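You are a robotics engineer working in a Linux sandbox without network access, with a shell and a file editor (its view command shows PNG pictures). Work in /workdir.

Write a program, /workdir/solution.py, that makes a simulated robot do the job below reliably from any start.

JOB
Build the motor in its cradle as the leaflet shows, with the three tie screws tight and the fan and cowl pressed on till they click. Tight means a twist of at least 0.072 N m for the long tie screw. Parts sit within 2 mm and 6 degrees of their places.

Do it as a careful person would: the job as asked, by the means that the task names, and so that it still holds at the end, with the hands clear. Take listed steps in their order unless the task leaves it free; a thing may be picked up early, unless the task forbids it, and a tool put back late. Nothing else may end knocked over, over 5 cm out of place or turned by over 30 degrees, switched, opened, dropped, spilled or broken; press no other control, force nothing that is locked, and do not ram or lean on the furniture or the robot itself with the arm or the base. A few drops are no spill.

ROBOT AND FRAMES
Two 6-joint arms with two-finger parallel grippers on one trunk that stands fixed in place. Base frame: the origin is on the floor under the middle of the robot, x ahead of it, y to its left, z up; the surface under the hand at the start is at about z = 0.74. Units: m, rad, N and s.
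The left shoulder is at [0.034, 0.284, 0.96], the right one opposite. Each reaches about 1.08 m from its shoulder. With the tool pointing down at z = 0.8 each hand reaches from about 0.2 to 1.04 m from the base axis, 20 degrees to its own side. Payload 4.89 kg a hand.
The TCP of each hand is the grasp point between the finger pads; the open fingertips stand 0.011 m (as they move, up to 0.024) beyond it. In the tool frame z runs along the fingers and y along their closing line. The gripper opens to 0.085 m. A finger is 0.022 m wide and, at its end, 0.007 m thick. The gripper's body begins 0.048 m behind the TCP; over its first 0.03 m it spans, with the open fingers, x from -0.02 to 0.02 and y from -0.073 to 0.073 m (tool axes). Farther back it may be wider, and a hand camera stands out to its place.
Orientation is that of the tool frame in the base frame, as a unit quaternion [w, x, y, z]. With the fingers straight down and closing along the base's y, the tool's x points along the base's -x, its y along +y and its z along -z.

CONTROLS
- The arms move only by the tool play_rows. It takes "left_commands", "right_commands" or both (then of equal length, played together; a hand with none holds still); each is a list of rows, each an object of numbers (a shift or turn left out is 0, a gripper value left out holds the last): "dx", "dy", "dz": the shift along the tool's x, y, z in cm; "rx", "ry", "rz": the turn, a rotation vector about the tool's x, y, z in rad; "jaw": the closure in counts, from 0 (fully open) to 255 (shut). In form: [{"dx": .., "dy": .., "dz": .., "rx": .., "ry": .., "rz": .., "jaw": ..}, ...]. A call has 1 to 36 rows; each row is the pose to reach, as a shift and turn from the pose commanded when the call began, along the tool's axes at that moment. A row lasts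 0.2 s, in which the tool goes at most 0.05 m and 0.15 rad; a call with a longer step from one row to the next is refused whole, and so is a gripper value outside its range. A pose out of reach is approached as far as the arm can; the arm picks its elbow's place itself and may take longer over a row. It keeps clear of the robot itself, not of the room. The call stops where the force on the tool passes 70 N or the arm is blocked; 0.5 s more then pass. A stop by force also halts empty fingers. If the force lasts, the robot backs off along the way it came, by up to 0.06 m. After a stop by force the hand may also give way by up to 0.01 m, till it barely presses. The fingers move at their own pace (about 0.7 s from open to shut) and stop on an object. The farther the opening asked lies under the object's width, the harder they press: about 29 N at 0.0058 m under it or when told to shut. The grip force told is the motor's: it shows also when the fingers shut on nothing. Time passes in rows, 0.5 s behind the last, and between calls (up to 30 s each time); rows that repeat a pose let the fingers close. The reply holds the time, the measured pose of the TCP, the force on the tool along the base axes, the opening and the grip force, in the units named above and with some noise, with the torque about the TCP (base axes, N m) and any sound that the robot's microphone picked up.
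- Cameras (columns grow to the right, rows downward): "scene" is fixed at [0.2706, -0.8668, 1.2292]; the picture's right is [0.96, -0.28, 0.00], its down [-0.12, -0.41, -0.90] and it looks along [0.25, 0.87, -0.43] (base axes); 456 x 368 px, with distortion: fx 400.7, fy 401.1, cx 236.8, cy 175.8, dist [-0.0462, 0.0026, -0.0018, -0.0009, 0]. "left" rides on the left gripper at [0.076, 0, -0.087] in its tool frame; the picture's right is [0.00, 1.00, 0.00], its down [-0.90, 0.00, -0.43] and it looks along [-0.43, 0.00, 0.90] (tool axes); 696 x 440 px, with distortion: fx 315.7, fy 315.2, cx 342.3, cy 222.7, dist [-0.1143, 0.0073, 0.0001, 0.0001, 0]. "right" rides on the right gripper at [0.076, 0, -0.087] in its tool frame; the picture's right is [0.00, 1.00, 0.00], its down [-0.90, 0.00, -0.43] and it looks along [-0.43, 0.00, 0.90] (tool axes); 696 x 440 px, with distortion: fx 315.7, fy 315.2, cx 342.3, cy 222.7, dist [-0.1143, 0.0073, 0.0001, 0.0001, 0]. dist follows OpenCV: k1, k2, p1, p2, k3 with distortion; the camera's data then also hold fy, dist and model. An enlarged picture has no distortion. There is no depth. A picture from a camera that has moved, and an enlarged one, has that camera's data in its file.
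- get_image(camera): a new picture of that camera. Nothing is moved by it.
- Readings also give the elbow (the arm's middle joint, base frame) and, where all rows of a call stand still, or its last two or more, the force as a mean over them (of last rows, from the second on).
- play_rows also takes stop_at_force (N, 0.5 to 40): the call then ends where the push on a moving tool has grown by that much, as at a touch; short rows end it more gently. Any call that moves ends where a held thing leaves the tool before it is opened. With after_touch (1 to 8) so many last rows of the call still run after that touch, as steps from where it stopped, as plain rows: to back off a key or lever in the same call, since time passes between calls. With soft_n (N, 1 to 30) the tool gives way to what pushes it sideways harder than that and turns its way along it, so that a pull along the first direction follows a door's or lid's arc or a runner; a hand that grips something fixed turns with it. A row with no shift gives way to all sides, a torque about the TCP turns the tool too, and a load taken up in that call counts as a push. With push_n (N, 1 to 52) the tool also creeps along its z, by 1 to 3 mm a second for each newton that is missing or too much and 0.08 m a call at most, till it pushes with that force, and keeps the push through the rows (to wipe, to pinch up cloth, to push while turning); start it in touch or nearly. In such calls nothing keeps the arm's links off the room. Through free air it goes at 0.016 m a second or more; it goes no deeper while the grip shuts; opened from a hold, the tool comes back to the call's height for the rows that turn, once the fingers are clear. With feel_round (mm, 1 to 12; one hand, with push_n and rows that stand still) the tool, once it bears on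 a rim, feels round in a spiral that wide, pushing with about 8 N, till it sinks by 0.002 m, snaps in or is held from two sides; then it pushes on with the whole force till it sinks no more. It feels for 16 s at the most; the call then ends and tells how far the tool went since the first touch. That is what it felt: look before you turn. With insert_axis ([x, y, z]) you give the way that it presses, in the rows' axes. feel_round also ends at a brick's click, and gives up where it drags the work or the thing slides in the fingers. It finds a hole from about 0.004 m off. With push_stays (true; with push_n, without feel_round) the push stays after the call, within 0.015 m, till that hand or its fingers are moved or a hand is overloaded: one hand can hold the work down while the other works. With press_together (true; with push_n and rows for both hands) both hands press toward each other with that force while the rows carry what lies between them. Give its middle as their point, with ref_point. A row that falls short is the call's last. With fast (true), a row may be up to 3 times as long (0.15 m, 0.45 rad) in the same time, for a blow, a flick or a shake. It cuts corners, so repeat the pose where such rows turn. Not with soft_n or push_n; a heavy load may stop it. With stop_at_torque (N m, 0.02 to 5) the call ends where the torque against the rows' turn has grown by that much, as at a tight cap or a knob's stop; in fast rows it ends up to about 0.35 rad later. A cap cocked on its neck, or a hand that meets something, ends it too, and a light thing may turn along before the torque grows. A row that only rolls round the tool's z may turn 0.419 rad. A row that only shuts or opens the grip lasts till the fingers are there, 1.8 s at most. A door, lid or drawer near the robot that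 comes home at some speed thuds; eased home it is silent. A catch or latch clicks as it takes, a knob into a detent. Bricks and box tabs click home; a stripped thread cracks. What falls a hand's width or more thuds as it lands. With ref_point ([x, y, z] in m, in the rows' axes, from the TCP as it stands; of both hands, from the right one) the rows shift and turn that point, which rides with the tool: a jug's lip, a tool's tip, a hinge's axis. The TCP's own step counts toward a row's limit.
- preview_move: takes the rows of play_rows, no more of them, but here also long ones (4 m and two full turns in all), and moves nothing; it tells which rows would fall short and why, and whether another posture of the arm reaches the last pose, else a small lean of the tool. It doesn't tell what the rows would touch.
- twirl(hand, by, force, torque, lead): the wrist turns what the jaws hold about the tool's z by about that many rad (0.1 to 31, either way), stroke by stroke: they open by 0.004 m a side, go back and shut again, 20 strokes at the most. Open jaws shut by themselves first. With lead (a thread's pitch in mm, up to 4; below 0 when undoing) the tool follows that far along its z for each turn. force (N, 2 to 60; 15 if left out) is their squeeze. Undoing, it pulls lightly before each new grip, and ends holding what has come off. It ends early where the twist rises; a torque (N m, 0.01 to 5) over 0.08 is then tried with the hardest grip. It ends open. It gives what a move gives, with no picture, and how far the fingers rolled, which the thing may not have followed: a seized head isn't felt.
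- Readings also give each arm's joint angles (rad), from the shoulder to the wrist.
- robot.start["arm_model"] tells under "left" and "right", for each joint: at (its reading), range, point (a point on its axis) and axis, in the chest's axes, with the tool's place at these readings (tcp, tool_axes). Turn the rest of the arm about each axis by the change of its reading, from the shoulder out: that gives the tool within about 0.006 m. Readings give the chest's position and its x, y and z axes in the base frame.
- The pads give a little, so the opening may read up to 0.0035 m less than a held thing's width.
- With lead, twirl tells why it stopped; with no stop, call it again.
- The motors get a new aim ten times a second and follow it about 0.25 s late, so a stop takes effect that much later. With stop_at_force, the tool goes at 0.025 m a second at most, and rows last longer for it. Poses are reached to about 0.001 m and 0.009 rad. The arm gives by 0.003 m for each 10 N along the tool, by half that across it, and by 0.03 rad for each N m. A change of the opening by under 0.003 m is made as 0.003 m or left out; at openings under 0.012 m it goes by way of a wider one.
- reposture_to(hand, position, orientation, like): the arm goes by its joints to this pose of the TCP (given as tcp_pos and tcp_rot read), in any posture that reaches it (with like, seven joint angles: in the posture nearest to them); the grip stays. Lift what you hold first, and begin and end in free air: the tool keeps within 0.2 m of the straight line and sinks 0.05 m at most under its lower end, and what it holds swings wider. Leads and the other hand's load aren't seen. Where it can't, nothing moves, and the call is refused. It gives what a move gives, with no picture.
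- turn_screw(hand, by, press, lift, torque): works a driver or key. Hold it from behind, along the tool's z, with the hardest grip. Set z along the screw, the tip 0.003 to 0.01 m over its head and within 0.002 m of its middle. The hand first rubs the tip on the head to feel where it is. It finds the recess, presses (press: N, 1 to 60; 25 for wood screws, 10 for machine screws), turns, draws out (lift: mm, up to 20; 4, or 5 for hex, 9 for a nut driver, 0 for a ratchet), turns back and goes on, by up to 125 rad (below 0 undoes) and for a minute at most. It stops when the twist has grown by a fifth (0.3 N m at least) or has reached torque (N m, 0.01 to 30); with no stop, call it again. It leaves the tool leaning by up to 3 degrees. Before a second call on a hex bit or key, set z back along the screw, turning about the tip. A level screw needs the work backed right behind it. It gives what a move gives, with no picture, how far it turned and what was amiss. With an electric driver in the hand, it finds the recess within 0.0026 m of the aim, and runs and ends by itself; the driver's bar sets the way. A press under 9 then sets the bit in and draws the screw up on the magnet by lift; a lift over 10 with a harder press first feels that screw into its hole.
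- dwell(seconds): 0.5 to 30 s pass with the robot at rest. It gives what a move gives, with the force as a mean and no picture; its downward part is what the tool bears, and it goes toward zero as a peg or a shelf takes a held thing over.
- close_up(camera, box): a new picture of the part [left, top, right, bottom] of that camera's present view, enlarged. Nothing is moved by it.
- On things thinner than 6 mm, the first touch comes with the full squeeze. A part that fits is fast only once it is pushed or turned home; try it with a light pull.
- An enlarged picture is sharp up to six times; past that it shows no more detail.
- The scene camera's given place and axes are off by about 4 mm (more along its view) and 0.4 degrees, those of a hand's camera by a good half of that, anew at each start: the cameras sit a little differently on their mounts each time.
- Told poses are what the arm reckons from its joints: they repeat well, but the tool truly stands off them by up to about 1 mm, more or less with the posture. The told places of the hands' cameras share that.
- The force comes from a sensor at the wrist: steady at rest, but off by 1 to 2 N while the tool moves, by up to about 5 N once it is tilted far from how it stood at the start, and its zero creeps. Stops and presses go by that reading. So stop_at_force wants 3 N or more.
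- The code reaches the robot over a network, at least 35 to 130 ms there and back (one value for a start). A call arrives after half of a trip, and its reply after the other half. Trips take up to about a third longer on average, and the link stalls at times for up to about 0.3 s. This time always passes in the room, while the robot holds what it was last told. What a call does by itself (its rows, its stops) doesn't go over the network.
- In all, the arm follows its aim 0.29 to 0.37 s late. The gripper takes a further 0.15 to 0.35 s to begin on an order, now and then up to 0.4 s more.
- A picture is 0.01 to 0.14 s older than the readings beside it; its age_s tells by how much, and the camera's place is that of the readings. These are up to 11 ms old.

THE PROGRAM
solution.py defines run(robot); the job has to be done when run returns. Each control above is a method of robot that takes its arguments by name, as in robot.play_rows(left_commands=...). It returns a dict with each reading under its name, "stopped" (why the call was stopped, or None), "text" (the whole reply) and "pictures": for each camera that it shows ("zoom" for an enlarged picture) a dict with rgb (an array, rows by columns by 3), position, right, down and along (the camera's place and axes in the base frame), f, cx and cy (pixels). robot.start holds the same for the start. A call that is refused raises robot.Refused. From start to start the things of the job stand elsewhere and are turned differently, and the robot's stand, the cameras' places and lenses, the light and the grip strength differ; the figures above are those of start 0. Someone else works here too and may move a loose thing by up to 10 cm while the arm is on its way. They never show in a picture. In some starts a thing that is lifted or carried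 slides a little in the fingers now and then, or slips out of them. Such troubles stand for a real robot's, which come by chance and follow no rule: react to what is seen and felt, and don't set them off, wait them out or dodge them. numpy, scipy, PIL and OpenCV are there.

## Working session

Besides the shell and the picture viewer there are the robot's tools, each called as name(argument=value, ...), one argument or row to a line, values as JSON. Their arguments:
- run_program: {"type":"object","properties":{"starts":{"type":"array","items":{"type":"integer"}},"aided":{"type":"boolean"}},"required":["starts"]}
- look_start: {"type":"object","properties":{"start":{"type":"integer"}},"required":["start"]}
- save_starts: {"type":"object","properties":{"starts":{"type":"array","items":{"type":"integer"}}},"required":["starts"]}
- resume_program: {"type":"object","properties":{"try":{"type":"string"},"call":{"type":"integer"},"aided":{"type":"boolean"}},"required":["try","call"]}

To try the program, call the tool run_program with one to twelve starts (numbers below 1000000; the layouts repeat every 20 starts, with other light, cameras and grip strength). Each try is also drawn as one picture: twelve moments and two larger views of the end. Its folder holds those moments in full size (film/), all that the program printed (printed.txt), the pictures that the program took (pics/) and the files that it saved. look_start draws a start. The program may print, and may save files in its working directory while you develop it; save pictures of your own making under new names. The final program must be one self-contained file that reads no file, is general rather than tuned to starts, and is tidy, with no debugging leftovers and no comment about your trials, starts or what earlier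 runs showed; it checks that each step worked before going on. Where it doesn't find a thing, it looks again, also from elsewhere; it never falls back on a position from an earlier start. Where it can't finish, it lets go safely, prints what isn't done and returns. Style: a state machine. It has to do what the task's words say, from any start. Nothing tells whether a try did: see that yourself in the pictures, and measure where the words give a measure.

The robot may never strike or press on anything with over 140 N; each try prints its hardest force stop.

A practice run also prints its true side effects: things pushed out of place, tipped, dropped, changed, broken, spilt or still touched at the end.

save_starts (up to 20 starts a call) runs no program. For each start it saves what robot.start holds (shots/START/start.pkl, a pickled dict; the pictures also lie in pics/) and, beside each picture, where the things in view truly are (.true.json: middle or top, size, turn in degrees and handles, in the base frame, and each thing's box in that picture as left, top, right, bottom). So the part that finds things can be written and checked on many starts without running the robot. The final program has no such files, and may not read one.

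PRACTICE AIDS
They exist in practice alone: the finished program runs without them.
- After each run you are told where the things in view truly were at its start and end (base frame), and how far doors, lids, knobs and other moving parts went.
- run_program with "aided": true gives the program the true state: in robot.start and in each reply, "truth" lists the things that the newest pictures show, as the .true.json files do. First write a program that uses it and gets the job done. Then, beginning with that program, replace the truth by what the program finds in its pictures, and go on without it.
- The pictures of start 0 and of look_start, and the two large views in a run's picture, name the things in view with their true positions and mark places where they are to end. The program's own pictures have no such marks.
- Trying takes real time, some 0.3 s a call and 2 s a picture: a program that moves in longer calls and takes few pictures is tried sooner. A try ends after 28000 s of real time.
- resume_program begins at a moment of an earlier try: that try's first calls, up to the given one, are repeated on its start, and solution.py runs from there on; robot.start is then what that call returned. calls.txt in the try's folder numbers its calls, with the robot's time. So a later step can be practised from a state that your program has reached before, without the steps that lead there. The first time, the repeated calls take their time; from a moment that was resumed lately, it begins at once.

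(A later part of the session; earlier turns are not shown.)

run_program(
  starts=[0,10,1001,1002,1003,1004,1005,1006],
  aided=true,
)

```text
start 0: the program ran to its end; ended at 292 s after 190 calls; force stops 0; side effects: none; picture: runs/035_start0/film.png
truly, at the start (base frame, m): round motor flange middle [0.356, 0.097, 0.752], turned -95.0 degrees; small sealed bearing middle [0.336, 0.321, 0.744], turned -122.0 degrees; small sealed bearing middle [0.413, 0.394, 0.744], turned -104.0 degrees; finned motor stator middle [0.567, 0.148, 0.773], turned -80.0 degrees; motor rotor middle [0.495, 0.315, 0.81], turned -90.0 degrees; motor end shield middle [0.358, -0.033, 0.759], turned -105.0 degrees; rubber shaft seal middle [0.423, -0.266, 0.744], turned -88.0 degrees; long tie screw middle [0.525, -0.127, 0.776], turned -90.0 degrees; long tie screw middle [0.525, -0.165, 0.776], turned -90.0 degrees; long tie screw middle [0.525, -0.203, 0.776], turned -90.0 degrees; cooling fan middle [0.38, -0.164, 0.746], turned -120.0 degrees; fan cowl middle [0.363, -0.362, 0.76], turned -114.0 degrees; cross screwdriver middle [0.518, -0.295, 0.845], turned 102.0 degrees; masking tape middle [0.805, -0.335, 0.752], turned -84.0 degrees; marker pen middle [0.805, -0.505, 0.749], turned -25.0 degrees; leaflet middle [0.784, 0.003, 0.873], turned -85.0 degrees
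truly, at the end (base frame, m): round motor flange middle [0.455, 0.025, 0.783], turned -90.0 degrees; small sealed bearing middle [0.455, 0.025, 0.791], turned -123.0 degrees; small sealed bearing middle [0.413, 0.394, 0.744], turned -104.0 degrees; finned motor stator middle [0.454, 0.025, 0.814], turned -80.0 degrees; motor rotor middle [0.459, 0.138, 0.756], turned -5.0 degrees; motor end shield middle [0.358, -0.033, 0.759], turned -105.0 degrees; rubber shaft seal middle [0.423, -0.266, 0.744], turned -88.0 degrees; long tie screw middle [0.525, -0.127, 0.776], turned -90.0 degrees; long tie screw middle [0.525, -0.165, 0.776], turned -90.0 degrees; long tie screw middle [0.525, -0.203, 0.776], turned -90.0 degrees; cooling fan middle [0.38, -0.164, 0.746], turned -120.0 degrees; fan cowl middle [0.363, -0.362, 0.76], turned -114.0 degrees; cross screwdriver middle [0.518, -0.295, 0.845], turned 102.0 degrees
the rotor has slipped out of the fingers; trying again
Stopped: the rotor isn't to be found. Not done: rotor, bearing, end shield, tie screw, tie screw, tie screw, screwdriver, seal, fan, cowl
calls 190 t 289.7 todo ['rotor', 'bearing', 'end shield', 'tie screw', 'tie screw', 'tie screw', 'screwdriver', 'seal', 'fan', 'cowl']

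start 10: the program ran to its end; ended at 1266 s after 450 calls; force stops 0; side effects: none; picture: runs/035_start10/film.png
truly, at the start (base frame, m): round motor flange middle [0.306, 0.173, 0.752], turned -88.0 degrees; small sealed bearing middle [0.439, 0.349, 0.744], turned -84.0 degrees; small sealed bearing middle [0.339, 0.378, 0.744], turned -111.0 degrees; finned motor stator middle [0.551, 0.19, 0.773], turned -67.0 degrees; motor rotor middle [0.495, 0.315, 0.81], turned -90.0 degrees; motor end shield middle [0.353, -0.111, 0.759], turned -117.0 degrees; rubber shaft seal middle [0.31, -0.238, 0.744], turned -78.0 degrees; long tie screw middle [0.525, -0.127, 0.776], turned -90.0 degrees; long tie screw middle [0.525, -0.165, 0.776], turned -90.0 degrees; long tie screw middle [0.525, -0.203, 0.776], turned -90.0 degrees; cooling fan middle [0.425, -0.252, 0.746], turned -92.0 degrees; fan cowl middle [0.373, -0.376, 0.76], turned -63.0 degrees; leaflet middle [0.763, 0.139, 0.873], turned -95.0 degrees; cross screwdriver middle [0.518, -0.295, 0.845], turned 102.0 degrees; ear defenders middle [0.805, 0.475, 0.781], turned -75.0 degrees; masking tape middle [0.805, -0.335, 0.752], turned -84.0 degrees
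truly, at the end (base frame, m): round motor flange middle [0.455, 0.025, 0.783], turned -90.0 degrees; small sealed bearing middle [0.455, 0.025, 0.848], turned -86.0 degrees; finned motor stator middle [0.455, 0.025, 0.814], turned -68.0 degrees; motor rotor middle [0.455, 0.025, 0.82], turned -90.0 degrees; motor end shield middle [0.461, 0.025, 0.845], turned -91.0 degrees; long tie screw middle [0.436, 0.058, 0.824], turned 97.0 degrees; long tie screw middle [0.493, 0.025, 0.823], turned -56.0 degrees; long tie screw middle [0.436, -0.008, 0.824], turned 48.0 degrees; cooling fan middle [0.455, 0.025, 0.88], turned -90.0 degrees; fan cowl middle [0.455, 0.025, 0.873], turned -45.0 degrees; cross screwdriver middle [0.518, -0.295, 0.845], turned 113.0 degrees
The motor is built.
calls 450 t 1266.0 todo []

start 1001: the program ran to its end; ended at 558 s after 377 calls; force stops 0; side effects: none; picture: runs/035_start1001/film.png
truly, at the start (base frame, m): round motor flange middle [0.348, 0.099, 0.752], turned -71.0 degrees; small sealed bearing middle [0.305, 0.277, 0.744], turned -58.0 degrees; small sealed bearing middle [0.291, 0.336, 0.744], turned -80.0 degrees; finned motor stator middle [0.529, 0.171, 0.773], turned -95.0 degrees; motor rotor middle [0.495, 0.315, 0.81], turned -90.0 degrees; motor end shield middle [0.393, -0.08, 0.759], turned -129.0 degrees; rubber shaft seal middle [0.365, -0.192, 0.744], turned -101.0 degrees; long tie screw middle [0.525, -0.127, 0.776], turned -90.0 degrees; long tie screw middle [0.525, -0.165, 0.776], turned -90.0 degrees; long tie screw middle [0.525, -0.203, 0.776], turned -90.0 degrees; cooling fan middle [0.378, -0.248, 0.746], turned -97.0 degrees; fan cowl middle [0.313, -0.338,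 0.76], turned -63.0 degrees; cross screwdriver middle [0.518, -0.295, 0.845], turned 101.0 degrees; leaflet middle [0.754, 0.113, 0.873], turned -72.0 degrees
truly, at the end (base frame, m): round motor flange middle [0.455, 0.025, 0.783], turned -90.0 degrees; small sealed bearing middle [0.387, 0.095, 0.744], turned -8.0 degrees; small sealed bearing middle [0.455, 0.025, 0.793], turned -83.0 degrees; finned motor stator middle [0.514, 0.14, 0.773], turned -95.0 degrees; motor rotor middle [0.389, 0.152, 0.756], turned 151.0 degrees; motor end shield middle [0.436, -0.067, 0.759], turned -63.0 degrees; rubber shaft seal middle [0.364, -0.193, 0.744], turned -104.0 degrees; long tie screw middle [0.459, -0.036, 0.764], turned -79.0 degrees; long tie screw middle [0.497, -0.074, 0.743], turned -159.0 degrees; long tie screw middle [0.484, -0.114, 0.743], turned 23.0 degrees; cooling fan middle [0.397, -0.178, 0.746], turned -101.0 degrees; fan cowl middle [0.455, 0.025, 0.801], turned -51.0 degrees
The motor is built.
calls 377 t 557.9 todo []

start 1002: the program ran to its end; ended at 560 s after 353 calls; force stops 0; side effects: mo fan on the floor; picture: runs/035_start1002/film.png
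truly, at the start (base frame, m): round motor flange middle [0.403, 0.16, 0.752], turned -76.0 degrees; small sealed bearing middle [0.414, 0.287, 0.744], turned -70.0 degrees; small sealed bearing middle [0.278, 0.293, 0.744], turned -115.0 degrees; finned motor stator middle [0.533, 0.208, 0.773], turned -89.0 degrees; motor rotor middle [0.495, 0.315, 0.81], turned -90.0 degrees; motor end shield middle [0.376, -0.115, 0.759], turned -76.0 degrees; rubber shaft seal middle [0.292, -0.171, 0.744], turned -55.0 degrees; long tie screw middle [0.525, -0.127, 0.776], turned -90.0 degrees; long tie screw middle [0.525, -0.165, 0.776], turned -90.0 degrees; long tie screw middle [0.525, -0.203, 0.776], turned -90.0 degrees; cooling fan middle [0.438, -0.242, 0.746], turned -125.0 degrees; fan cowl middle [0.393, -0.326, 0.76], turned -73.0 degrees; cross screwdriver middle [0.518, -0.295, 0.845], turned 102.0 degrees; leaflet middle [0.773, 0.046, 0.873], turned -94.0 degrees; masking tape middle [0.805, -0.335, 0.752], turned -84.0 degrees; ear defenders middle [0.805, 0.475, 0.781], turned -75.0 degrees
truly, at the end (base frame, m): round motor flange middle [0.455, 0.025, 0.783], turned -90.0 degrees; small sealed bearing middle [0.425, 0.166, 0.744], turned -147.0 degrees; small sealed bearing middle [0.455, 0.025, 0.791], turned -114.0 degrees; finned motor stator middle [0.524, 0.141, 0.769], turned -29.0 degrees; motor rotor middle [0.4, 0.242, 0.756], turned 90.0 degrees; motor end shield middle [0.419, -0.053, 0.759], turned -77.0 degrees; rubber shaft seal middle [0.379, 0.025, 0.75], turned 66.0 degrees; long tie screw middle [0.476, -0.047, 0.747], turned -2.0 degrees; long tie screw middle [0.376, 0.048, 0.748], turned 49.0 degrees; long tie screw middle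 [0.562, -0.021, 0.743], turned 169.0 degrees; cooling fan middle [0.812, -0.079, 0.006], turned -171.0 degrees; fan cowl middle [0.556, -0.036, 0.763], turned 93.0 degrees
The motor is built.
calls 353 t 560.0 todo []

start 1003: the program ran to its end; ended at 603 s after 387 calls; force stops 0; side effects: mo cowl on the floor; picture: runs/035_start1003/film.png
truly, at the start (base frame, m): round motor flange middle [0.318, 0.199, 0.752], turned -106.0 degrees; small sealed bearing middle [0.32, 0.335, 0.744], turned -126.0 degrees; small sealed bearing middle [0.293, 0.397, 0.744], turned -94.0 degrees; finned motor stator middle [0.538, 0.16, 0.773], turned -58.0 degrees; motor rotor middle [0.495, 0.315, 0.81], turned -90.0 degrees; motor end shield middle [0.401, -0.088, 0.759], turned -127.0 degrees; rubber shaft seal middle [0.328, -0.246, 0.744], turned -121.0 degrees; long tie screw middle [0.525, -0.127, 0.776], turned -90.0 degrees; long tie screw middle [0.525, -0.165, 0.776], turned -90.0 degrees; long tie screw middle [0.525, -0.203, 0.776], turned -90.0 degrees; cooling fan middle [0.423, -0.246, 0.746], turned -109.0 degrees; fan cowl middle [0.364, -0.362, 0.76], turned -83.0 degrees; cross screwdriver middle [0.518, -0.295, 0.845], turned 102.0 degrees; masking tape middle [0.805, -0.335, 0.752], turned -84.0 degrees; marker pen middle [0.805, -0.505, 0.749], turned -25.0 degrees; leaflet middle [0.767, 0.086, 0.873], turned -97.0 degrees
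truly, at the end (base frame, m): round motor flange middle [0.455, 0.025, 0.783], turned -90.0 degrees; small sealed bearing middle [0.455, 0.025, 0.791], turned -126.0 degrees; small sealed bearing middle [0.415, 0.224, 0.744], turned 156.0 degrees; finned motor stator middle [0.455, 0.025, 0.814], turned -58.0 degrees; motor rotor middle [0.497, 0.119, 0.756], turned -158.0 degrees; motor end shield middle [0.402, -0.042, 0.759], turned -113.0 degrees; rubber shaft seal middle [0.465, -0.123, 0.75], turned 139.0 degrees; long tie screw middle [0.434, -0.031, 0.75], turned -144.0 degrees; long tie screw middle [0.455, 0.026, 0.781], turned -54.0 degrees; long tie screw middle [0.533, -0.009, 0.748], turned -64.0 degrees; cooling fan middle [0.455, 0.021, 0.849], turned -111.0 degrees; fan cowl middle [-1.716, -1.114, 0.029], turned -28.0 degrees
the flange doesn't go in; trying again
The motor is built.
calls 387 t 603.0 todo []

start 1004: the program ran to its end; ended at 600 s after 379 calls; force stops 0; side effects: none; picture: runs/035_start1004/film.png
truly, at the start (base frame, m): round motor flange middle [0.329, 0.198, 0.752], turned -76.0 degrees; small sealed bearing middle [0.276, 0.345, 0.744], turned -69.0 degrees; small sealed bearing middle [0.481, 0.429, 0.744], turned -52.0 degrees; finned motor stator middle [0.592, 0.099, 0.773], turned -116.0 degrees; motor rotor middle [0.495, 0.315, 0.81], turned -90.0 degrees; motor end shield middle [0.428, -0.11, 0.759], turned -91.0 degrees; rubber shaft seal middle [0.284, -0.246, 0.744], turned -96.0 degrees; long tie screw middle [0.525, -0.127, 0.776], turned -90.0 degrees; long tie screw middle [0.525, -0.165, 0.776], turned -90.0 degrees; long tie screw middle [0.525, -0.203, 0.776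], turned -90.0 degrees; cooling fan middle [0.39, -0.202, 0.746], turned -123.0 degrees; fan cowl middle [0.379, -0.336, 0.76], turned -96.0 degrees; cross screwdriver middle [0.518, -0.295, 0.845], turned 102.0 degrees; masking tape middle [0.805, -0.335, 0.752], turned -84.0 degrees; marker pen middle [0.805, -0.505, 0.749], turned -25.0 degrees; leaflet middle [0.759, 0.033, 0.873], turned -94.0 degrees
truly, at the end (base frame, m): round motor flange middle [0.455, 0.025, 0.783], turned -90.0 degrees; small sealed bearing middle [0.409, 0.094, 0.749], turned -79.0 degrees; finned motor stator middle [0.455, 0.025, 0.814], turned -117.0 degrees; motor rotor middle [0.455, 0.025, 0.82], turned -90.0 degrees; motor end shield middle [0.403, -0.065, 0.761], turned -144.0 degrees; rubber shaft seal middle [0.376, -0.141, 0.744], turned -100.0 degrees; long tie screw middle [0.518, -0.014, 0.743], turned 171.0 degrees; long tie screw middle [0.423, -0.01, 0.751], turned 42.0 degrees; long tie screw middle [0.43, -0.027, 0.751], turned -126.0 degrees; cooling fan middle [0.465, -0.234, 0.746], turned -66.0 degrees; fan cowl middle [0.415, -0.171, 0.76], turned -97.0 degrees
The motor is built.
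calls 379 t 600.2 todo []

start 1005: the program ran to its end; ended at 534 s after 326 calls; force stops 0; side effects: none; picture: runs/035_start1005/film.png
truly, at the start (base frame, m): round motor flange middle [0.363, 0.168, 0.752], turned -95.0 degrees; small sealed bearing middle [0.435, 0.313, 0.744], turned -123.0 degrees; small sealed bearing middle [0.468, 0.408, 0.744], turned -103.0 degrees; finned motor stator middle [0.537, 0.187, 0.773], turned -120.0 degrees; motor rotor middle [0.495, 0.315, 0.81], turned -90.0 degrees; motor end shield middle [0.352, -0.099, 0.759], turned -109.0 degrees; rubber shaft seal middle [0.283, -0.231, 0.744], turned -99.0 degrees; long tie screw middle [0.525, -0.127, 0.776], turned -90.0 degrees; long tie screw middle [0.525, -0.165, 0.776], turned -90.0 degrees; long tie screw middle [0.525, -0.203, 0.776], turned -90.0 degrees; cooling fan middle [0.408, -0.228, 0.746], turned -84.0 degrees; fan cowl middle [0.297, -0.339, 0.76], turned -87.0 degrees; cross screwdriver middle [0.518, -0.295, 0.845], turned 101.0 degrees; leaflet middle [0.772, 0.149, 0.873], turned -91.0 degrees; masking tape middle [0.805, -0.335, 0.752], turned -84.0 degrees; marker pen middle [0.805, -0.505, 0.749], turned -25.0 degrees
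truly, at the end (base frame, m): round motor flange middle [0.455, 0.025, 0.783], turned -90.0 degrees; small sealed bearing middle [0.455, 0.025, 0.791], turned -97.0 degrees; small sealed bearing middle [0.455, 0.025, 0.848], turned -104.0 degrees; finned motor stator middle [0.455, 0.025, 0.814], turned -119.0 degrees; motor rotor middle [0.455, 0.025, 0.82], turned -90.0 degrees; motor end shield middle [0.319, -0.092, 0.758], turned 47.0 degrees; rubber shaft seal middle [0.635, 0.324, 0.744], turned 91.0 degrees; long tie screw middle [0.419, -0.019, 0.75], turned -116.0 degrees; long tie screw middle [0.545, -0.082, 0.746], turned 96.0 degrees; long tie screw middle [0.537, -0.061, 0.743], turned -166.0 degrees; cooling fan middle [0.408, -0.227, 0.746], turned -84.0 degrees; fan cowl middle [0.297, -0.338, 0.76], turned -87.0 degrees
the fan is in the fingers' way; trying again
the cowl is in the fingers' way; trying again
The motor is built.
calls 326 t 534.0 todo []

start 1006: the program ran to its end; ended at 596 s after 358 calls; force stops 0; side effects: none; picture: runs/035_start1006/film.png
truly, at the start (base frame, m): round motor flange middle [0.321, 0.121, 0.752], turned -125.0 degrees; small sealed bearing middle [0.285, 0.296, 0.744], turned -68.0 degrees; small sealed bearing middle [0.398, 0.396, 0.744], turned -105.0 degrees; finned motor stator middle [0.583, 0.18, 0.773], turned -109.0 degrees; motor rotor middle [0.495, 0.315, 0.81], turned -90.0 degrees; motor end shield middle [0.35, -0.067, 0.759], turned -129.0 degrees; rubber shaft seal middle [0.404, -0.285, 0.744], turned -106.0 degrees; long tie screw middle [0.525, -0.127, 0.776], turned -90.0 degrees; long tie screw middle [0.525, -0.165, 0.776], turned -90.0 degrees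; long tie screw middle [0.525, -0.203, 0.776], turned -90.0 degrees; cooling fan middle [0.377, -0.201, 0.746], turned -57.0 degrees; fan cowl middle [0.359, -0.353, 0.76], turned -84.0 degrees; cross screwdriver middle [0.518, -0.295, 0.845], turned 101.0 degrees; leaflet middle [0.737, 0.075, 0.873], turned -91.0 degrees; masking tape middle [0.805, -0.335, 0.752], turned -84.0 degrees; marker pen middle [0.805, -0.505, 0.749], turned -25.0 degrees
truly, at the end (base frame, m): round motor flange middle [0.455, 0.025, 0.783], turned -90.0 degrees; small sealed bearing middle [0.455, 0.025, 0.791], turned -68.0 degrees; small sealed bearing middle [0.455, 0.025, 0.848], turned -106.0 degrees; finned motor stator middle [0.455, 0.025, 0.814], turned -109.0 degrees; motor rotor middle [0.455, 0.025, 0.82], turned -90.0 degrees; motor end shield middle [0.461, 0.025, 0.846], turned -91.0 degrees; rubber shaft seal middle [0.254, -0.071, 0.75], turned -175.0 degrees; long tie screw middle [0.512, 0.075, 0.75], turned -124.0 degrees; long tie screw middle [0.526, -0.013, 0.748], turned -145.0 degrees; long tie screw middle [0.471, -0.083, 0.743], turned 36.0 degrees; cooling fan middle [0.419, -0.066, 0.746], turned -58.0 degrees; fan cowl middle [0.419, -0.084, 0.766], turned -80.0 degrees
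The motor is built.
calls 358 t 596.3 todo []
```

```bash
cd /workdir; python3 dev/sl.py 035_start10 | cut -c1-1500
```

```text
[survey 0] [calibrate 11]
[choose flange 40] [sight 41] m001 cradle .79 [locate 44] m002 flange .70 d(1.7 2.0 -0.1) m003 flange .70 [grip 48] [carry 52] m004 flange .66 m005 flange .66 [insert 54] #56 (455.3 24.8 68.6) w32.8 STOP T:flange (455 25 43) y-90 t0 [check 58] m006 flange .69
[choose bearing 61] [sight 63] m007 flange .75 [locate 66] m008 bearing .84 m009 bearing .68 [grip 70] [set_down 75] #84 (375.7 379.4 25.6) w25.6 STOP T:bearing (370 380 4) y-112 t0
[choose bearing 87] [sight 88] m010 flange .75 [locate 91] m011 bearing .68 m012 bearing .77 [grip 95] [carry 99] m013 bearing .74 m014 bearing .74 [insert 101] #104 (455.5 24.4 76.5) w25.6 STOP T:bearing (455 25 54) y-112 t0 [press 106] #110 (455.2 23.5 78.5) w0.0 STOP [check 111] m015 bearing .73
[choose stator 114] [sight 115] m016 flange .73 [locate 118] m017 stator .70 d(0.0 2.2 0.2) m018 stator .68 [grip 122] [carry 126] m019 stator .67 m020 stator .67 [insert 128] #131 (455.7 24.4 97.6) w57.9 STOP T:stator (455 25 74) y-67 t0 [check 133] m021 stator .63
[choose rotor 136] [sight 137] m022 stator .58 [locate 140] m023 rotor .53 d(1.1 1.9 0.2) m024 rotor .59 [grip 144] [carry 148] m025 rotor .58 m026 rotor .58 [insert 150] #154 (456.0 23.9 138.8) w8.8 STOP [check 156] m027 rotor .64
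[choose bearing 159] [sight 160] m028 rotor .54 [locate 163] m029 bearing .70 d(2.3 2.1 -0.0) m030 bearing .77 [grip 167] [carry 171] m031 bearing .79 m032 bearing .79 [insert 173] #176 (455.7 24.0 130.3) w25.6 STOP [press 178] #182 (456.2 23.8 136.4) w13.1 STOP [check 183] m033 bearing .69
[choose end shield 186] [sight 187] m034 rotor .52 [locate 191] m035 shield .71 d(2.9 1.7 -0.3) m036 shield .72 [grip 195] [carry 200] m037 shield .68 m038 shield .68 [insert 202] #206 (456.8 24.6 141.0) w33.6 STOP [check 208] m039 shield .71
[choose tie screw 211] [sight 212] m040 shield .69 [locate 215] m041 screw .41 d(2.5 1.4 -0.0) m042 screw .39 [grip 219] [carry 223] [insert 224] [press 228] #232 (494.8 24.6 144.7) w0.0 STOP [check 233]
[choose tie screw 235] [sight 236] m043 shield .68 [locate 239] m044 screw .40 d(2.7 1.6 0.0) m045 screw .36 [grip 243] [carry 247] [insert 248] [press 255] #259 (437.8 57.3 144.7) w0.0 STOP [check 260]
[choose tie screw 262] [sight 263] m046 shield .68 [locate 266] m047 screw .37 d(2.2 1.6 0.0) m048 screw .38 [grip 270] [carry 274] [insert 275] [press 282] #287 (438.0 -8.6 144.9) w0.0 STOP [check 288]
[choose screwdriver 290] [sight 291] m049 shield .67 [locate 294] m050 screwdriver .66 d(-2.8 0.9 -0.3) m051 screwdriver .59 [grip 298]
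[aim_driver 302] m052 screwdriver .51 m053 screwdriver .56 d(0.6 -0.5 2.0) [tighten 304] #307 (493.2 25.0 290.1) w29.6 STOP T:screwdriver (493 29 222) y83 t87 #309 (493.2 23.4 292.8) w29.6 turned: 15.481 T:screwdriver (497 24 224) y-3 t87 #310 (493.4 23.5 290.6) w29.6 turned: 15.882 T:screwdriver (497 25 222) y17 t87 #311 (494.3 23.8 283.9) w29.6 turned: 7.592 | stopped: the twist has grown T:screwdriver (492 28 216) y119 t86
[aim_driver 312] m054 screwdriver .45 d(-1.2 1.4 0.8) m055 screwdriver .51 d(-1.0 1.3 1.6) [tighten 314] #316 (438.2 55.5 289.0) w29.6 STOP T:screwdriver (437 60 221) y95 t86 #318 (436.8 56.5 292.6) w29.6 turned: 16.022 T:screwdriver (440 57 225) y-1 t87 #319 (436.5 56.6 291.0) w29.6 turned: 12.706 T:screwdriver (439 58 223) y15 t87 #320 (435.0 57.1 284.4) w29.6 turned: 5.882 | stopped: the twist has grown T:screwdriver (438 60 217) y33 t86
[aim_driver 321] m056 screwdriver .49 m057 screwdriver .50 [tighten 323] #325 (439.5 -8.7 289.7) w29.6 STOP T:screwdriver (438 -4 222) y103 t87 #327 (435.8 -9.4 292.9) w29.6 turned: 10.385 T:screwdriver (439 -10 225) y-5 t87 #328 (436.7 -9.1 290.6) w29.6 turned: 15.882 T:screwdriver (440 -8 223) y17 t87 #329 (435.9 -8.6 284.0) w29.6 turned: 8.639 | stopped: the twist has grown T:screwdriver (437 -5 216) y68 t86
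[aim_driver 330] m058 screwdriver .54 d(-2.6 0.1 0.4) m059 screwdriver .56 d(-2.4 0.1 1.4) [tighten 332] #334 (497.9 23.1 284.8) w29.6 STOP T:screwdriver (496 28 217) y107 t86 #336 (494.3 25.1 283.8) w29.1 turned: 0.0 | stopped: the twist has grown T:screwdriver (492 29 216) y125 t87
[aim_driver 337] m060 screwdriver .46 m061 screwdriver .49 [tighten 339] #341 (441.5 56.8 284.9) w29.1 STOP T:screwdriver (439 61 217) y117 t86 #343 (437.2 59.9 283.6) w29.1 turned: 0.035 | stopped: the twist has grown T:screwdriver (437 63 216) y93 t87
[aim_driver 344] m062 screwdriver .49 m063 screwdriver .49 [tighten 346] #351 (442.0 -8.5 284.6) w29.1 STOP T:screwdriver (439 -4 217) y121 t87 #353 (436.5 -8.2 283.6) w29.1 turned: 0.297 | stopped: the twist has grown T:screwdriver (433 -5 216) y137 t86
[aim_driver 354] [carry 354] m064 screwdriver .53 m065 screwdriver .54 m066 holder .31 [insert 357] #361 (518.9 -298.8 172.7) w29.1 STOP T:screwdriver (518 -294 105) y108 t87 [check 363] m067 screwdriver .45 d(1.1 -2.6 -0.4)
[choose seal 366] [sight 367] m068 rotor .57 [locate 370] m069 seal .72 d(3.2 3.3 -0.0) m070 seal .66 [grip 374] [carry 378] m071 seal .51 m072 seal .55 d(1.5 0.2 -1.4) [insert 380] #383 (455.6 24.6 168.3) w18.9 STOP T:seal (454 25 148) y-79 t7 [press 385] #389 (456.1 24.6 156.6) w12.8 STOP T:seal (455 25 129) y-83 t0 [check 390] m073 seal .62
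[choose fan 393] [sight 394] m074 rotor .67 [locate 397] m075 fan .77 d(2.1 -0.2 0.1) m076 fan .66 [grip 401] [carry 405] m077 fan .46 m078 fan .49 d(1.9 1.1 -2.6) [insert 407] #412 (456.3 25.1 158.4) w42.9 STOP T:fan (456 25 142) y-90 t0 [press 414] #418 (455.9 25.7 170.1) w15.7 heard: snap | STOP T:fan (455 25 140) y-90 t0 [check 419] m079 fan .68
[choose cowl 422] [sight 423] m080 shield .71 [locate 426] m081 cowl .53 d(2.7 2.4 -0.1) m082 cowl .50 [grip 430] [carry 434] m083 cowl .49 m084 cowl .49 [insert 436] #439 (456.6 25.5 146.5) w57.9 STOP T:cowl (455 26 134) y-45 t0 [press 441] #445 (456.2 25.5 175.9) w0.0 heard: snap [check 446] m085 cowl .42
[choose  449] [finish 449] !! The motor is built. !! calls 450 t 1266.0 todo []
```

View /workdir/runs/035_start10/film.png

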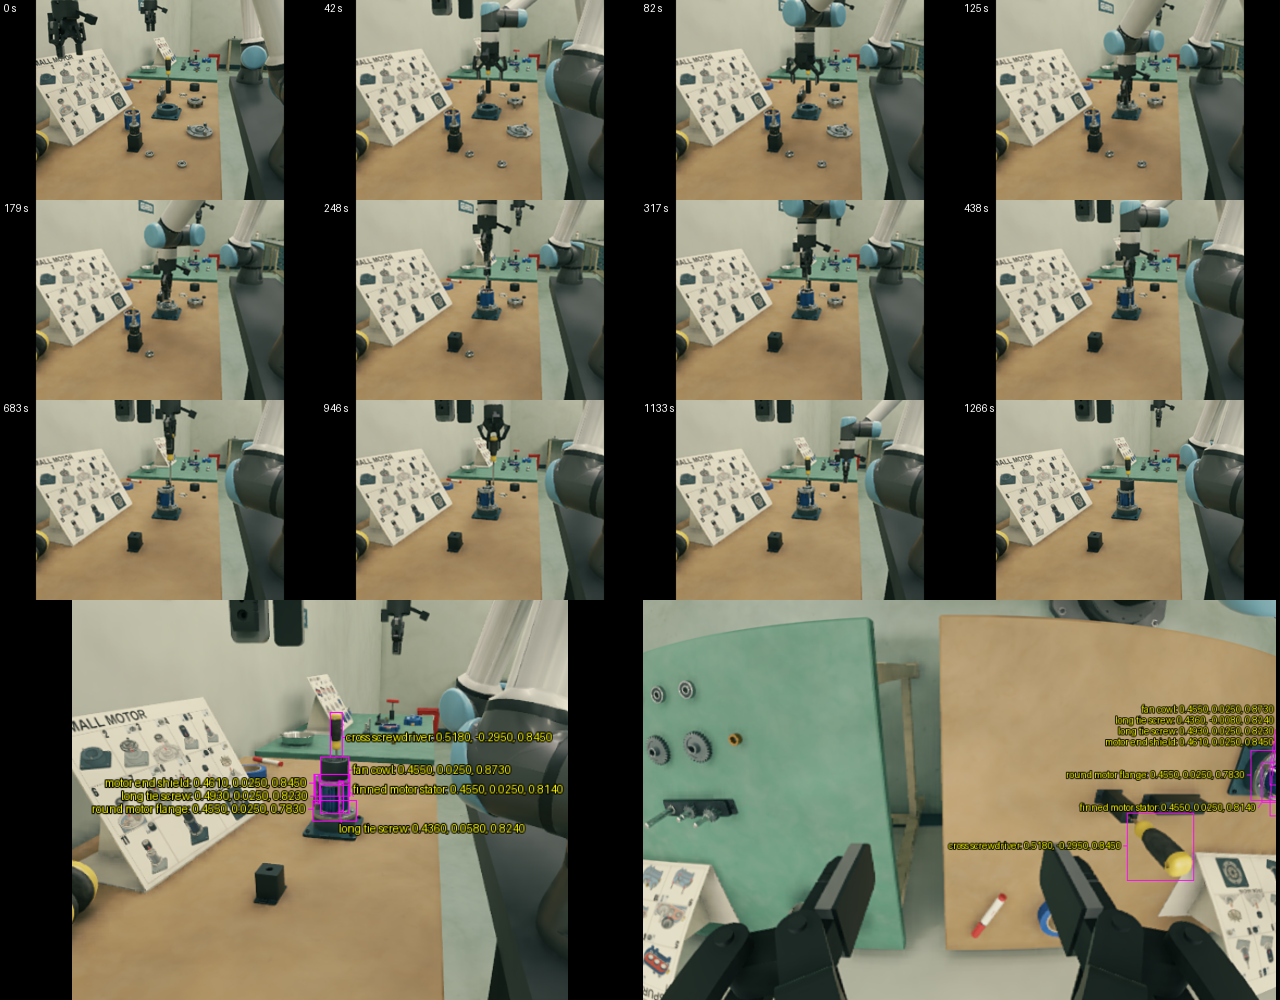

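```bash
cd /workdir && for s in 1001 1002 1003 1004 1005 1006; do echo $s; grep "^ZOO" runs/035_start$s/log.txt; done; python3 dev/sl.py 035_start0 | cut -c1-900; python3 dev/sl.py 035_start1003 | head -3 | cut -c1-900;  python3 dev/sl.py 035_start1005 | tail -4 | cut -c1-900
```

```text
1001
ZOO bearing 0.86 ('(399.0 89.0 9.0)', -9.0, 29)
ZOO stator 0.36 ('(513.0 140.0 33.0)', -96.0, 0)
ZOO rotor 0.47 ('(389.0 152.0 16.0)', 151.0, 90)
ZOO bearing 0.91 ('(387.0 95.0 4.0)', -8.0, 0)
ZOO end shield 0.4 ('(436.0 -67.0 19.0)', -63.0, 0)
ZOO tie screw 0.48 ('(497.0 -74.0 3.0)', -159.0, 88)
ZOO tie screw 0.76 ('(466.0 -40.0 24.0)', -108.0, 47)
ZOO tie screw 0.41 ('(484.0 -114.0 3.0)', 23.0, 88)
ZOO screwdriver 0.45 ('(513.0 -94.0 8.0)', -120.0, 173)
ZOO seal 0.47 ('(364.0 -193.0 4.0)', -104.0, 0)
ZOO fan 0.44 ('(397.0 -178.0 6.0)', -101.0, 0)
ZOO cowl 0.99 ('(455.0 25.0 61.0)', -51.0, 0)
1002
ZOO stator 0.81 ('(499.0 154.0 29.0)', -20.0, 90)
ZOO rotor 0.58 ('(400.0 231.0 16.0)', 89.0, 90)
ZOO bearing 0.84 ('(425.0 166.0 4.0)', -147.0, 180)
ZOO end shield 0.6 ('(419.0 -55.0 19.0)', -79.0, 0)
ZOO tie screw 0.57 ('(529.0 -22.0 3.0)', 11.0, 88)
ZOO tie screw 0.71 ('(376.0 48.0 8.0)', 50.0, 95)
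ZOO tie screw 0.47 ('(468.0 -55.0 7.0)', -138.0, 80)
ZOO screwdriver 0.43 ('(535.0 -81.0 12.0)', 158.0, 101)
ZOO seal 0.9 ('(379.0 25.0 10.0)', 66.0, 90)
ZOO fan 0.61 ('(812.0 -79.0 -734.0)', -171.0, 0)
ZOO cowl 0.95 ('(556.0 -36.0 23.0)', 93.0, 6)
1003
ZOO rotor 0.76 ('(497.0 119.0 16.0)', -158.0, 90)
ZOO bearing 0.52 ('(415.0 224.0 4.0)', 156.0, 180)
ZOO end shield 0.67 ('(403.0 -42.0 19.0)', -113.0, 0)
ZOO tie screw 0.78 ('(533.0 -9.0 8.0)', -64.0, 96)
ZOO tie screw 0.84 ('(455.0 26.0 41.0)', -54.0, 16)
ZOO tie screw 0.82 ('(434.0 -31.0 10.0)', -144.0, 86)
ZOO screwdriver 0.57 ('(454.0 -77.0 31.0)', -57.0, 84)
ZOO seal 0.74 ('(461.0 -119.0 10.0)', -35.0, 90)
ZOO fan 0.98 ('(455.0 21.0 109.0)', -110.0, 17)
ZOO cowl 0.81 ('(-1580.0 -1065.0 -711.0)', 15.0, 90)
1004
ZOO bearing 0.72 ('(409.0 94.0 9.0)', -79.0, 27)
ZOO end shield 0.43 ('(403.0 -65.0 21.0)', -144.0, 8)
ZOO tie screw 0.44 ('(518.0 -14.0 3.0)', 171.0, 88)
ZOO tie screw 0.6 ('(525.0 -165.0 36.0)', -90.0, 0)
ZOO tie screw 0.75 ('(423.0 -10.0 11.0)', 42.0, 88)
ZOO screwdriver 0.89 ('(595.0 65.0 15.0)', -86.0, 0)
ZOO seal 0.43 ('(376.0 -141.0 4.0)', -100.0, 0)
ZOO fan 0.71 ('(465.0 -234.0 6.0)', -66.0, 0)
ZOO cowl 0.53 ('(415.0 -171.0 20.0)', -97.0, 0)
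1005
ZOO end shield 0.74 ('(319.0 -92.0 18.0)', 47.0, 180)
ZOO tie screw 0.95 ('(524.0 -66.0 3.0)', 21.0, 88)
ZOO tie screw 0.54 ('(545.0 -82.0 6.0)', 96.0, 93)
ZOO tie screw 0.77 ('(419.0 -19.0 10.0)', -116.0, 90)
ZOO screwdriver 0.89 ('(356.0 25.0 15.0)', -94.0, 0)
ZOO seal 0.98 ('(635.0 324.0 4.0)', 91.0, 180)
1006
ZOO tie screw 0.8 ('(523.0 -15.0 8.0)', -152.0, 96)
ZOO tie screw 0.74 ('(512.0 75.0 10.0)', -124.0, 99)
ZOO tie screw 0.54 ('(464.0 -87.0 3.0)', -137.0, 88)
ZOO screwdriver 0.5 ('(528.0 -89.0 12.0)', -142.0, 101)
ZOO seal 0.87 ('(254.0 -71.0 10.0)', -175.0, 90)
ZOO fan 0.57 ('(419.0 -66.0 6.0)', -58.0, 0)
ZOO cowl 0.61 ('(419.0 -84.0 26.0)', -80.0, 13)
[survey 0] [calibrate 15]
[choose flange 44] [sight 45] m001 cradle .83 [locate 48] m002 flange .73 d(-0.7 3.0 -0.4) m003 flange .71 [grip 52] [carry 56] m004 flange .65 m005 flange .65 [insert 58] #63 (454.9 25.4 69.1) w32.8 STOP T:flange (455 25 43) y-90 t0 [check 65] m006 flange .70
[choose bearing 68] [sight 69] m007 flange .78 [locate 72] m008 bearing .67 d(1.3 0.3 -0.1) m009 bearing .73 [grip 76] [carry 80] m010 bearing .70 m011 bearing .70 [insert 82] #85 (455.4 25.6 76.5) w26.0 STOP T:bearing (455 25 55) y-123 t1 [press 87] #91 (455.1 26.2 78.8) w12.8 STOP [check 92] m012 bearing .76
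[choose stator 95] [sight 96] m013 flange .75 [locate 99] m014 stator .62 m015 stator .61 [grip 103] [carry 107] m016 stator .65 m017 stator .65 [insert 109] #111 (454.2 25.4 98.0) w58.0 STOP T:stator (454 25 74) y-80 t0 [check 113] m018 stator .63
[choose rotor 116] [sight 117] m019 stator .59 [locate 120] m020 rotor .54 m021 rotor .59 [grip 124] [carry 128] #129 (470.3 138.3 232.8) w0.0 the held thing left the tool;  T:rotor (464 139 16) y-4 t91 !! the rotor has slipped out of the fingers; trying again [search 129] [give_up 190] !! Stopped: the rotor isn't to be found. Not done: rotor, bearing, end shield, tie screw, tie screw, tie screw, screwdriver, seal, fan, cowl !! calls 190 t 289.7 todo ['rotor', 'bearing', 'end shield', 'tie screw', 'tie screw', 'tie screw', 'screwdriver', 'seal', 'fan', 'cowl']
[survey 0] [calibrate 11]
[choose flange 40] [sight 41] m001 cradle .79 [locate 44] m002 flange .72 d(-2.2 1.0 -0.5) m003 flange .67 [grip 48] [carry 52] m004 flange .66 m005 flange .66 [insert 54] #57 (456.4 24.7 77.5) w32.7 STOP T:flange (455 25 51) y-90 t1 !! the flange doesn't go in; trying again [carry 59] m006 flange .66 m007 flange .66 m008 cradle .63 [insert 62] #65 (456.9 25.3 69.1) w32.7 STOP T:flange (455 25 43) y-90 t0 [check 67] m009 flange .72
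[choose bearing 70] [sight 72] m010 flange .76 [locate 75] m011 bearing .91 d(-2.1 2.2 -0.2) m012 bearing .75 [grip 79] [set_down 83] #88 (355.9 340.7 27.2) w25.7 STOP T:bearing (349 341 4) y-126 t0
[choose seal 278] [sight 279] m046 rotor .53 [locate 282] m047 seal .67 d(0.3 -3.2 -0.1) m048 seal .51 [grip 286] ZOO seal 0.98 ('(635.0 324.0 4.0)', 91.0, 180) #297 (608.4 283.5 219.3) w84.8 right hand out of reach, approached as far as the arm can: row 10 (row 10: joint 3 at its end (1 is at the shoulder); short by 0.013 m and 0.0 rad)
[choose fan 298] [sight 299] m049 rotor .57 [locate 302] m050 fan .72 d(-5.3 -0.5 -0.3) m051 fan .61 [grip 306] #308 (386.7 -267.3 31.4) w60.0 STOP !! the fan is in the fingers' way; trying again
[choose cowl 310] [sight 314] m052 shield .22 d(-3.6 -3.6 -0.3) [locate 317] m053 cowl .64 d(-5.6 0.4 -0.7) m054 cowl .58 [grip 321] #323 (291.1 -374.5 58.8) w72.0 STOP !! the cowl is in the fingers' way; trying again
[choose  325] [finish 325] !! The motor is built. !! calls 326 t 534.0 todo []
```

```bash
cd /workdir && grep -h -B3 -A1 "held thing left" runs/*/log.txt | cut -c1-260 | head -70; ls runs
```

```text
== grip seal  (call 235, t 418)
  #236 t420 r play_rows n2  -> (423.9 -265.6 47.9) h-0.0 lean(0.0 0.1) F[-0.6, -0.3, -0.1] M[0.02, -0.11, 0.0] w34.0 g0 
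  #237 t422 r play_rows n6 {'stop_at_force': 6} -> (424.0 -266.4 26.4) h-0.0 lean(0.0 0.1) F[-0.2, -0.5, -0.3] M[0.07, -0.02, 0.0] w34.0 g0 
  #238 t424 r play_rows n1  -> (424.0 -266.4 26.3) h-0.0 lean(0.0 0.1) F[-0.1, 0.0, -0.3] M[0.01, -0.02, 0.0] w18.9 g0 stopped in row 1 (right hand): the held thing left the tool; the commanded pose is now the measured one
  #239 t426 r play_rows n1  -> (424.0 -266.4 26.3) h-0.0 lean(0.0 0.1) F[-0.3, -0.5, -0.3] M[0.06, -0.05, 0.0] w34.0 g0 
--
     truth shield (464 25 144) yaw -87.0 tilt 2
  #171 t290 r play_rows n2  -> (458.1 23.9 184.1) h14.6 lean(1.0 0.2) F[-0.4, -0.2, -0.8] M[0.02, -0.05, 0.0] w32.8 g26 
     truth shield (462 24 107) yaw -87.0 tilt 3
  #172 t296 r play_rows n35 {'stop_at_force': 9.728000000000002} -> (457.1 25.5 149.2) h14.6 lean(0.8 0.7) F[-0.2, -0.1, 0.5] M[0.05, -0.03, 0.0] w25.2 g0 stopped in row 26 (right hand): the held thing left the tool; the commanded pose is now the measured one
     truth shield (461 25 106) yaw -87.0 tilt 0
--
== carry bearing  (call 88, t 153)
   fit m025 bearing score 0.81 at (414.9 284.8 9.6) yaw -0.1 tilt (0.9 0.0) moved [ 0.03 -0.78 -0.32] dyaw 0.0 check_hold
     truth bearing (427 181 4) yaw 45.0 tilt 180
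  #90 t155 l play_rows n13  -> (456.4 163.5 107.6) h-0.3 lean(0.3 0.5) F[0.2, 0.0, 0.2] M[-0.03, 0.03, 0.01] w14.8 g0 stopped in row 7 (left hand): the held thing left the tool; the commanded pose is now the measured one
   fit m026 flange score 0.71 at (455.9 24.0 30.0) yaw -0.0 tilt (0.3 -0.1) moved [-0.05 -0.22  0.07] dyaw 0.1 measure
--
== carry stator  (call 128, t 208)
   fit m035 stator score 0.72 at (533.9 206.2 9.4) yaw 0.6 tilt (0.3 -0.2) moved [-0.14 -0.68  0.19] dyaw 0.1 check_hold
     truth stator (533 207 33) yaw -88.0 tilt 0
  #130 t210 l play_rows n11  -> (528.4 168.1 147.7) h-0.0 lean(0.0 0.3) F[0.6, 0.5, 0.1] M[-0.09, 0.08, 0.02] w47.9 g0 stopped in row 5 (left hand): the held thing left the tool; the commanded pose is now the measured one
   fit m036 flange score 0.78 at (455.5 24.3 30.2) yaw -0.1 tilt (0.4 -0.1) moved [-0.23  0.23  0.08] dyaw 0.0 measure
--
    hold [  0.56   0.39 122.48] (-0.2 -0.0)
== carry rotor  (call 128, t 229)
     truth rotor (464 139 16) yaw -4.0 tilt 91
  #129 t231 l play_rows n13  -> (470.3 138.3 232.8) h-0.0 lean(0.0 0.3) F[-0.2, -0.5, -0.6] M[0.06, -0.02, 0.02] w0.0 g22 stopped in row 8 (left hand): the held thing left the tool; the commanded pose is now the measured one
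!! the rotor has slipped out of the fingers; trying again
--
     truth seal (365 -192 5) yaw -101.0 tilt 3
  #299 t448 r play_rows n1  -> (364.5 -192.3 26.2) h-45.0 lean(-0.1 0.1) F[0.1, 0.1, 0.6] M[-0.02, 0.02, 0.01] w18.4 g15 
     truth seal (364 -193 4) yaw -104.0 tilt 0
  #300 t449 r play_rows n3  -> (364.6 -192.4 38.4) h-45.0 lean(-0.1 0.1) F[-0.1, 0.1, 0.2] M[-0.02, 0.0, 0.0] w17.2 g0 stopped in row 3 (right hand): the held thing left the tool; the commanded pose is now the measured one
    hold [ 0.42  0.   25.86] (0.1 0.0)
--
== grip seal  (call 302, t 482)
  #303 t483 r play_rows n2  -> (294.6 -246.4 47.6) h0.1 lean(-12.0 -0.0) F[-0.1, -0.5, 0.2] M[0.08, -0.02, -0.02] w33.6 g0 
  #304 t485 r play_rows n6 {'stop_at_force': 6} -> (290.3 -246.2 27.2) h0.1 lean(-12.0 -0.0) F[-0.4, -1.3, 0.4] M[0.19, -0.07, -0.04] w33.6 g0 
  #305 t488 r play_rows n1  -> (290.3 -246.2 27.2) h0.1 lean(-12.0 -0.0) F[0.0, -1.0, 0.6] M[0.14, -0.02, -0.03] w18.7 g5 stopped in row 1 (right hand): the held thing left the tool; the commanded pose is now the measured one
     truth seal (284 -246 16) yaw -97.0 tilt 0
002_start0
003_start0
004_start0
005_start0
006_start0
007_start0
008_start0
009_start0
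010_start1
010_start2
010_start4
010_start7
011_start1
012_start1
013_start1
014_start0
015_start0
016_start0
017_start0
018_start0
019_start0
020_start0
021_start0
022_start4
023_start0
024_start0
025_start0
026_start0
027_start0
028_start0
029_start0
030_start0
031_start0
032_start0
032_start1
032_start10
032_start2
032_start3
032_start7
033_start0
035_start0
035_start10
035_start1001
035_start1002
035_start1003
035_start1004
035_start1005
035_start1006
```

```bash
cd /workdir && sed -n '/#295/,/#309/p' runs/035_start1005/log.txt | cut -c1-330; cat dev/geo.py dev/mont.py
```

```text
import sys,pickle,json,glob,os
sys.path.insert(0,'/workdir/dev')
from mont import mont
for _f in sorted(glob.glob('/workdir/src/[a-c]*.py')): exec(compile(open(_f).read(),_f,'exec'))
np.set_printoptions(precision=2,suppress=True,linewidth=200)
def load(f):
    if f.endswith('.pkl'): return pickle.load(open(f,'rb'))
    d=json.load(open(f[:-4]+'.json')); d['rgb']=cv2.imread(f)[:,:,::-1]; return d
def draw(view,items,blockers=(),crop=False,s=1):
    im=np.clip(view.image,0,255).astype(np.uint8)[:,:,::-1].copy()
    if s!=1: im=cv2.resize(im,None,fx=s,fy=s,interpolation=cv2.INTER_CUBIC)
    allp=[]
    for sh,po in items:
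        o=Outline(view,sh,po,[b for b in list(items)+list(blockers) if b[1] is not po],spacing=7)
        for u,v in o.uv: cv2.circle(im,(int(round((u+.5)*s-.5)),int(round((v+.5)*s-.5))),1 if s>1 else 0,(0,0,255),-1)
        allp.append(o.uv)
    if crop:
        a=np.vstack(allp)*s; lo=np.maximum(a.min(0)-15,0).astype(int); hi=(a.max(0)+15).astype(int); im=im[lo[1]:hi[1],lo[0]:hi[0]].copy()
    return im
def heat(views,poses,shape,rr,zz,at=None,step=0.1):
    """mean edge strength of the ring (r,z), per view"""
    rs=np.arange(*rr,step); zs=np.arange(*zz,step); ang=np.linspace(0,2*np.pi,72,endpoint=False); out=[]
    for v,po in zip(views,poses):
        H=np.zeros((len(zs),len(rs)))
        for i,z in enumerate(zs):
          for x,y in Shape.spots(at):
            P=np.stack([x+rs[:,None]*np.cos(ang),y+rs[:,None]*np.sin(ang),np.full((len(rs),72),z)],-1)*MM
            T=np.stack([-np.sin(ang),np.cos(ang),0*ang],-1)*1e-4
            uv=v.project(po.at(P)); al=unit(v.project(po.at(P+T))-uv); n=np.stack([-al[...,1],al[...,0]],-1)
            a,b=v.slopes(uv,n); H[i]+=(np.log1p(np.linalg.norm(a,axis=-1))*edge_worth(a,b)).mean(1)
        out.append(H)
    return rs,zs,out
def bundle(views,shape,pose,mount=None,free_mount=False,free_rings=False,reaches=(20,12,8,5,3,3,2,2),fixz=True,perview=0.0,blockers=(),verbose=True):
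    """development only: thing pose, optional mount, per-view camera shifts and ring sizes"""
    mount=mount or Pose(); shifts=np.zeros((len(views),6)); r0=[tuple(r) for r in shape.rings]
    groups={}
    for i,r in enumerate(shape.rings): groups.setdefault((round(np.hypot(r[0],r[1])/MM,1),r[2],r[3]),[]).append(i)
    G=list(groups.values()); gi={i:k for k,g in enumerate(G) for i in g}; dG=np.zeros((len(G),3))
    n0=12+6*len(views); N=n0+3*len(G)
    for it,reach in enumerate(reaches):
        A=np.zeros((N,N)); b=np.zeros(N); st=[]; gw=np.zeros(len(G)); gn=np.zeros(len(G))
        for k,v in enumerate(views):
            v.camera=v.told*mount*Pose(shifts[k,:3],turn(shifts[k,3:]))
            o=Outline(v,shape,pose,blockers,spacing=3); th,ca,off,w=edge_equations(v,o,pose,reach)
            J=np.zeros((len(off),N)); J[:,:6]=th; J[:,6:12]=ca; J[:,12+6*k:18+6*k]=ca
            out=th[:,:3]@pose.R
            for i,r in enumerate(shape.rings):
                m=o.tags==i; g=n0+3*gi[i]; gw[gi[i]]+=w[m].sum(); gn[gi[i]]+=m.sum()
                J[m,g]=np.sum(unit(o.points[m,:2]-r[:2])*out[m,:2],1); J[m,g+1]=out[m,2]; J[m,g+2]=out[m,:2]@unit(np.array(r[:2]))
            W=w/(0.15*MM)**2/5; A+=J.T@(J*W[:,None]); b+=J.T@(off*W); st.append((np.sqrt(np.sum(w*off**2)/w.sum())/MM,w.mean()))
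        sig=np.r_[1,1,1e-7 if fixz else 1,1e-6,1e-6,0.1 if any(r[0] for r in shape.rings) or shape.lines else 1e-6,[3e-3]*3+[5e-3]*3 if free_mount else [1e-8]*6,np.tile([perview+1e-8]*3+[perview*2+1e-8]*3,len(views)),np.full(3*len(G),1e-3 if free_rings and reach<=8 else 1e-8)]
        A+=np.diag(1/sig**2); b[12:n0]-=shifts.ravel()/sig[12:n0]**2
        d=np.linalg.solve(A,b)
        pose=Pose(pose.p+d[:3],turn(d[3:6])@pose.R); mount=mount*Pose(d[6:9],turn(d[9:12])); shifts+=d[12:n0].reshape(-1,6); dG+=d[n0:].reshape(-1,3)
        for i,r in enumerate(r0):
            g=dG[gi[i]]; u=unit(np.array(r[:2]))
            shape.rings[i]=(r[0]+u[0]*g[2],r[1]+u[1]*g[2],r[2]+g[0],r[3]+g[1],r[4],r[5])
    for k,v in enumerate(views): v.camera=v.told*mount*Pose(shifts[k,:3],turn(shifts[k,3:]))
    if verbose:
        print(shape.name,'pose',pose.p*1000,round(pose.yaw/DEG,2),'mount',mount.p*1000,turn_vector(mount.R)*1000,'rms/w',np.array(st).T.round(2).tolist())
        if perview: print('  shifts',(shifts*1000).round(1).tolist())
        if free_rings:
            for k,g in enumerate(G): r=shape.rings[g[0]]; print('   ring at %.2f r %.2f z %.2f (%+.2f %+.2f) w %.2f n %d'%(np.hypot(r[0],r[1])/MM,r[2]/MM,r[3]/MM,dG[k,0]/MM,dG[k,1]/MM,gw[k]/max(gn[k],1),gn[k]))
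    return pose,mount

_PICS={}
def case(mfile):
    """the view and data of a logged fit"""
    m=load(mfile); run=os.path.dirname(mfile)
    if 'pic' in m:
        pic=dict(m['pic']); pic['rgb']=cv2.imdecode(pic['rgb'],1)
    else:
        if run not in _PICS: _PICS[run]=[(f,json.load(open(f[:-4]+'.json'))) for f in sorted(glob.glob(run+'/pics/*zoom.png'))]
        ov=cv2.imread(glob.glob(mfile[:-4]+'.jpg')[0]).astype(float)
        c=[f for f,d in _PICS[run] if norm(np.array(d['position'])-m['camera'][0])<0.007]
        pic=load(min(c,key=lambda f:np.mean(abs(cv2.imread(f)-ov)) if cv2.imread(f).shape==ov.shape else 1e9))
    v=View(pic,None,m['tint']); v.camera=Pose(*m['camera']); m['tool']=Pose(*m['tool']); v.blockers=[(fingers(m['opening']),m['tool'])]
    S={s.name:s for s in globals().values() if isinstance(s,Shape)}
    m['shape']=S.get(m['shape']); m['guess']=Pose(*m['guess']); m['fit']=Pose(*m['fit']); m['blockers']=[(S[n],Pose(p,R)) for n,p,R in m['blockers']]
    return v,m
import sys,cv2,numpy as np
def mont(out,files,cols,rot=False,scale=1.0,label=True):
    ims=[]
    for f in files:
        im=cv2.imread(f) if isinstance(f,str) else f
        if rot: im=im[::-1,::-1].copy()
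        if scale!=1: im=cv2.resize(im,None,fx=scale,fy=scale,interpolation=cv2.INTER_AREA if scale<1 else cv2.INTER_CUBIC)
        if label and isinstance(f,str): cv2.putText(im,f.split('/')[-1][:-4],(3,14),0,0.5,(0,0,255),1)
        ims.append(im)
    H=max(i.shape[0] for i in ims);W=max(i.shape[1] for i in ims)
    rows=(len(ims)+cols-1)//cols
    M=np.zeros((rows*H,cols*W,3),np.uint8)
    for k,i in enumerate(ims): M[k//cols*H:k//cols*H+i.shape[0],k%cols*W:k%cols*W+i.shape[1]]=i
    cv2.imwrite(out,M)
if __name__=='__main__':
    a=sys.argv[1:]; rot='-r' in a; a=[x for x in a if x!='-r']
    mont(a[0],a[3:],int(a[1]),rot,float(a[2]))
```

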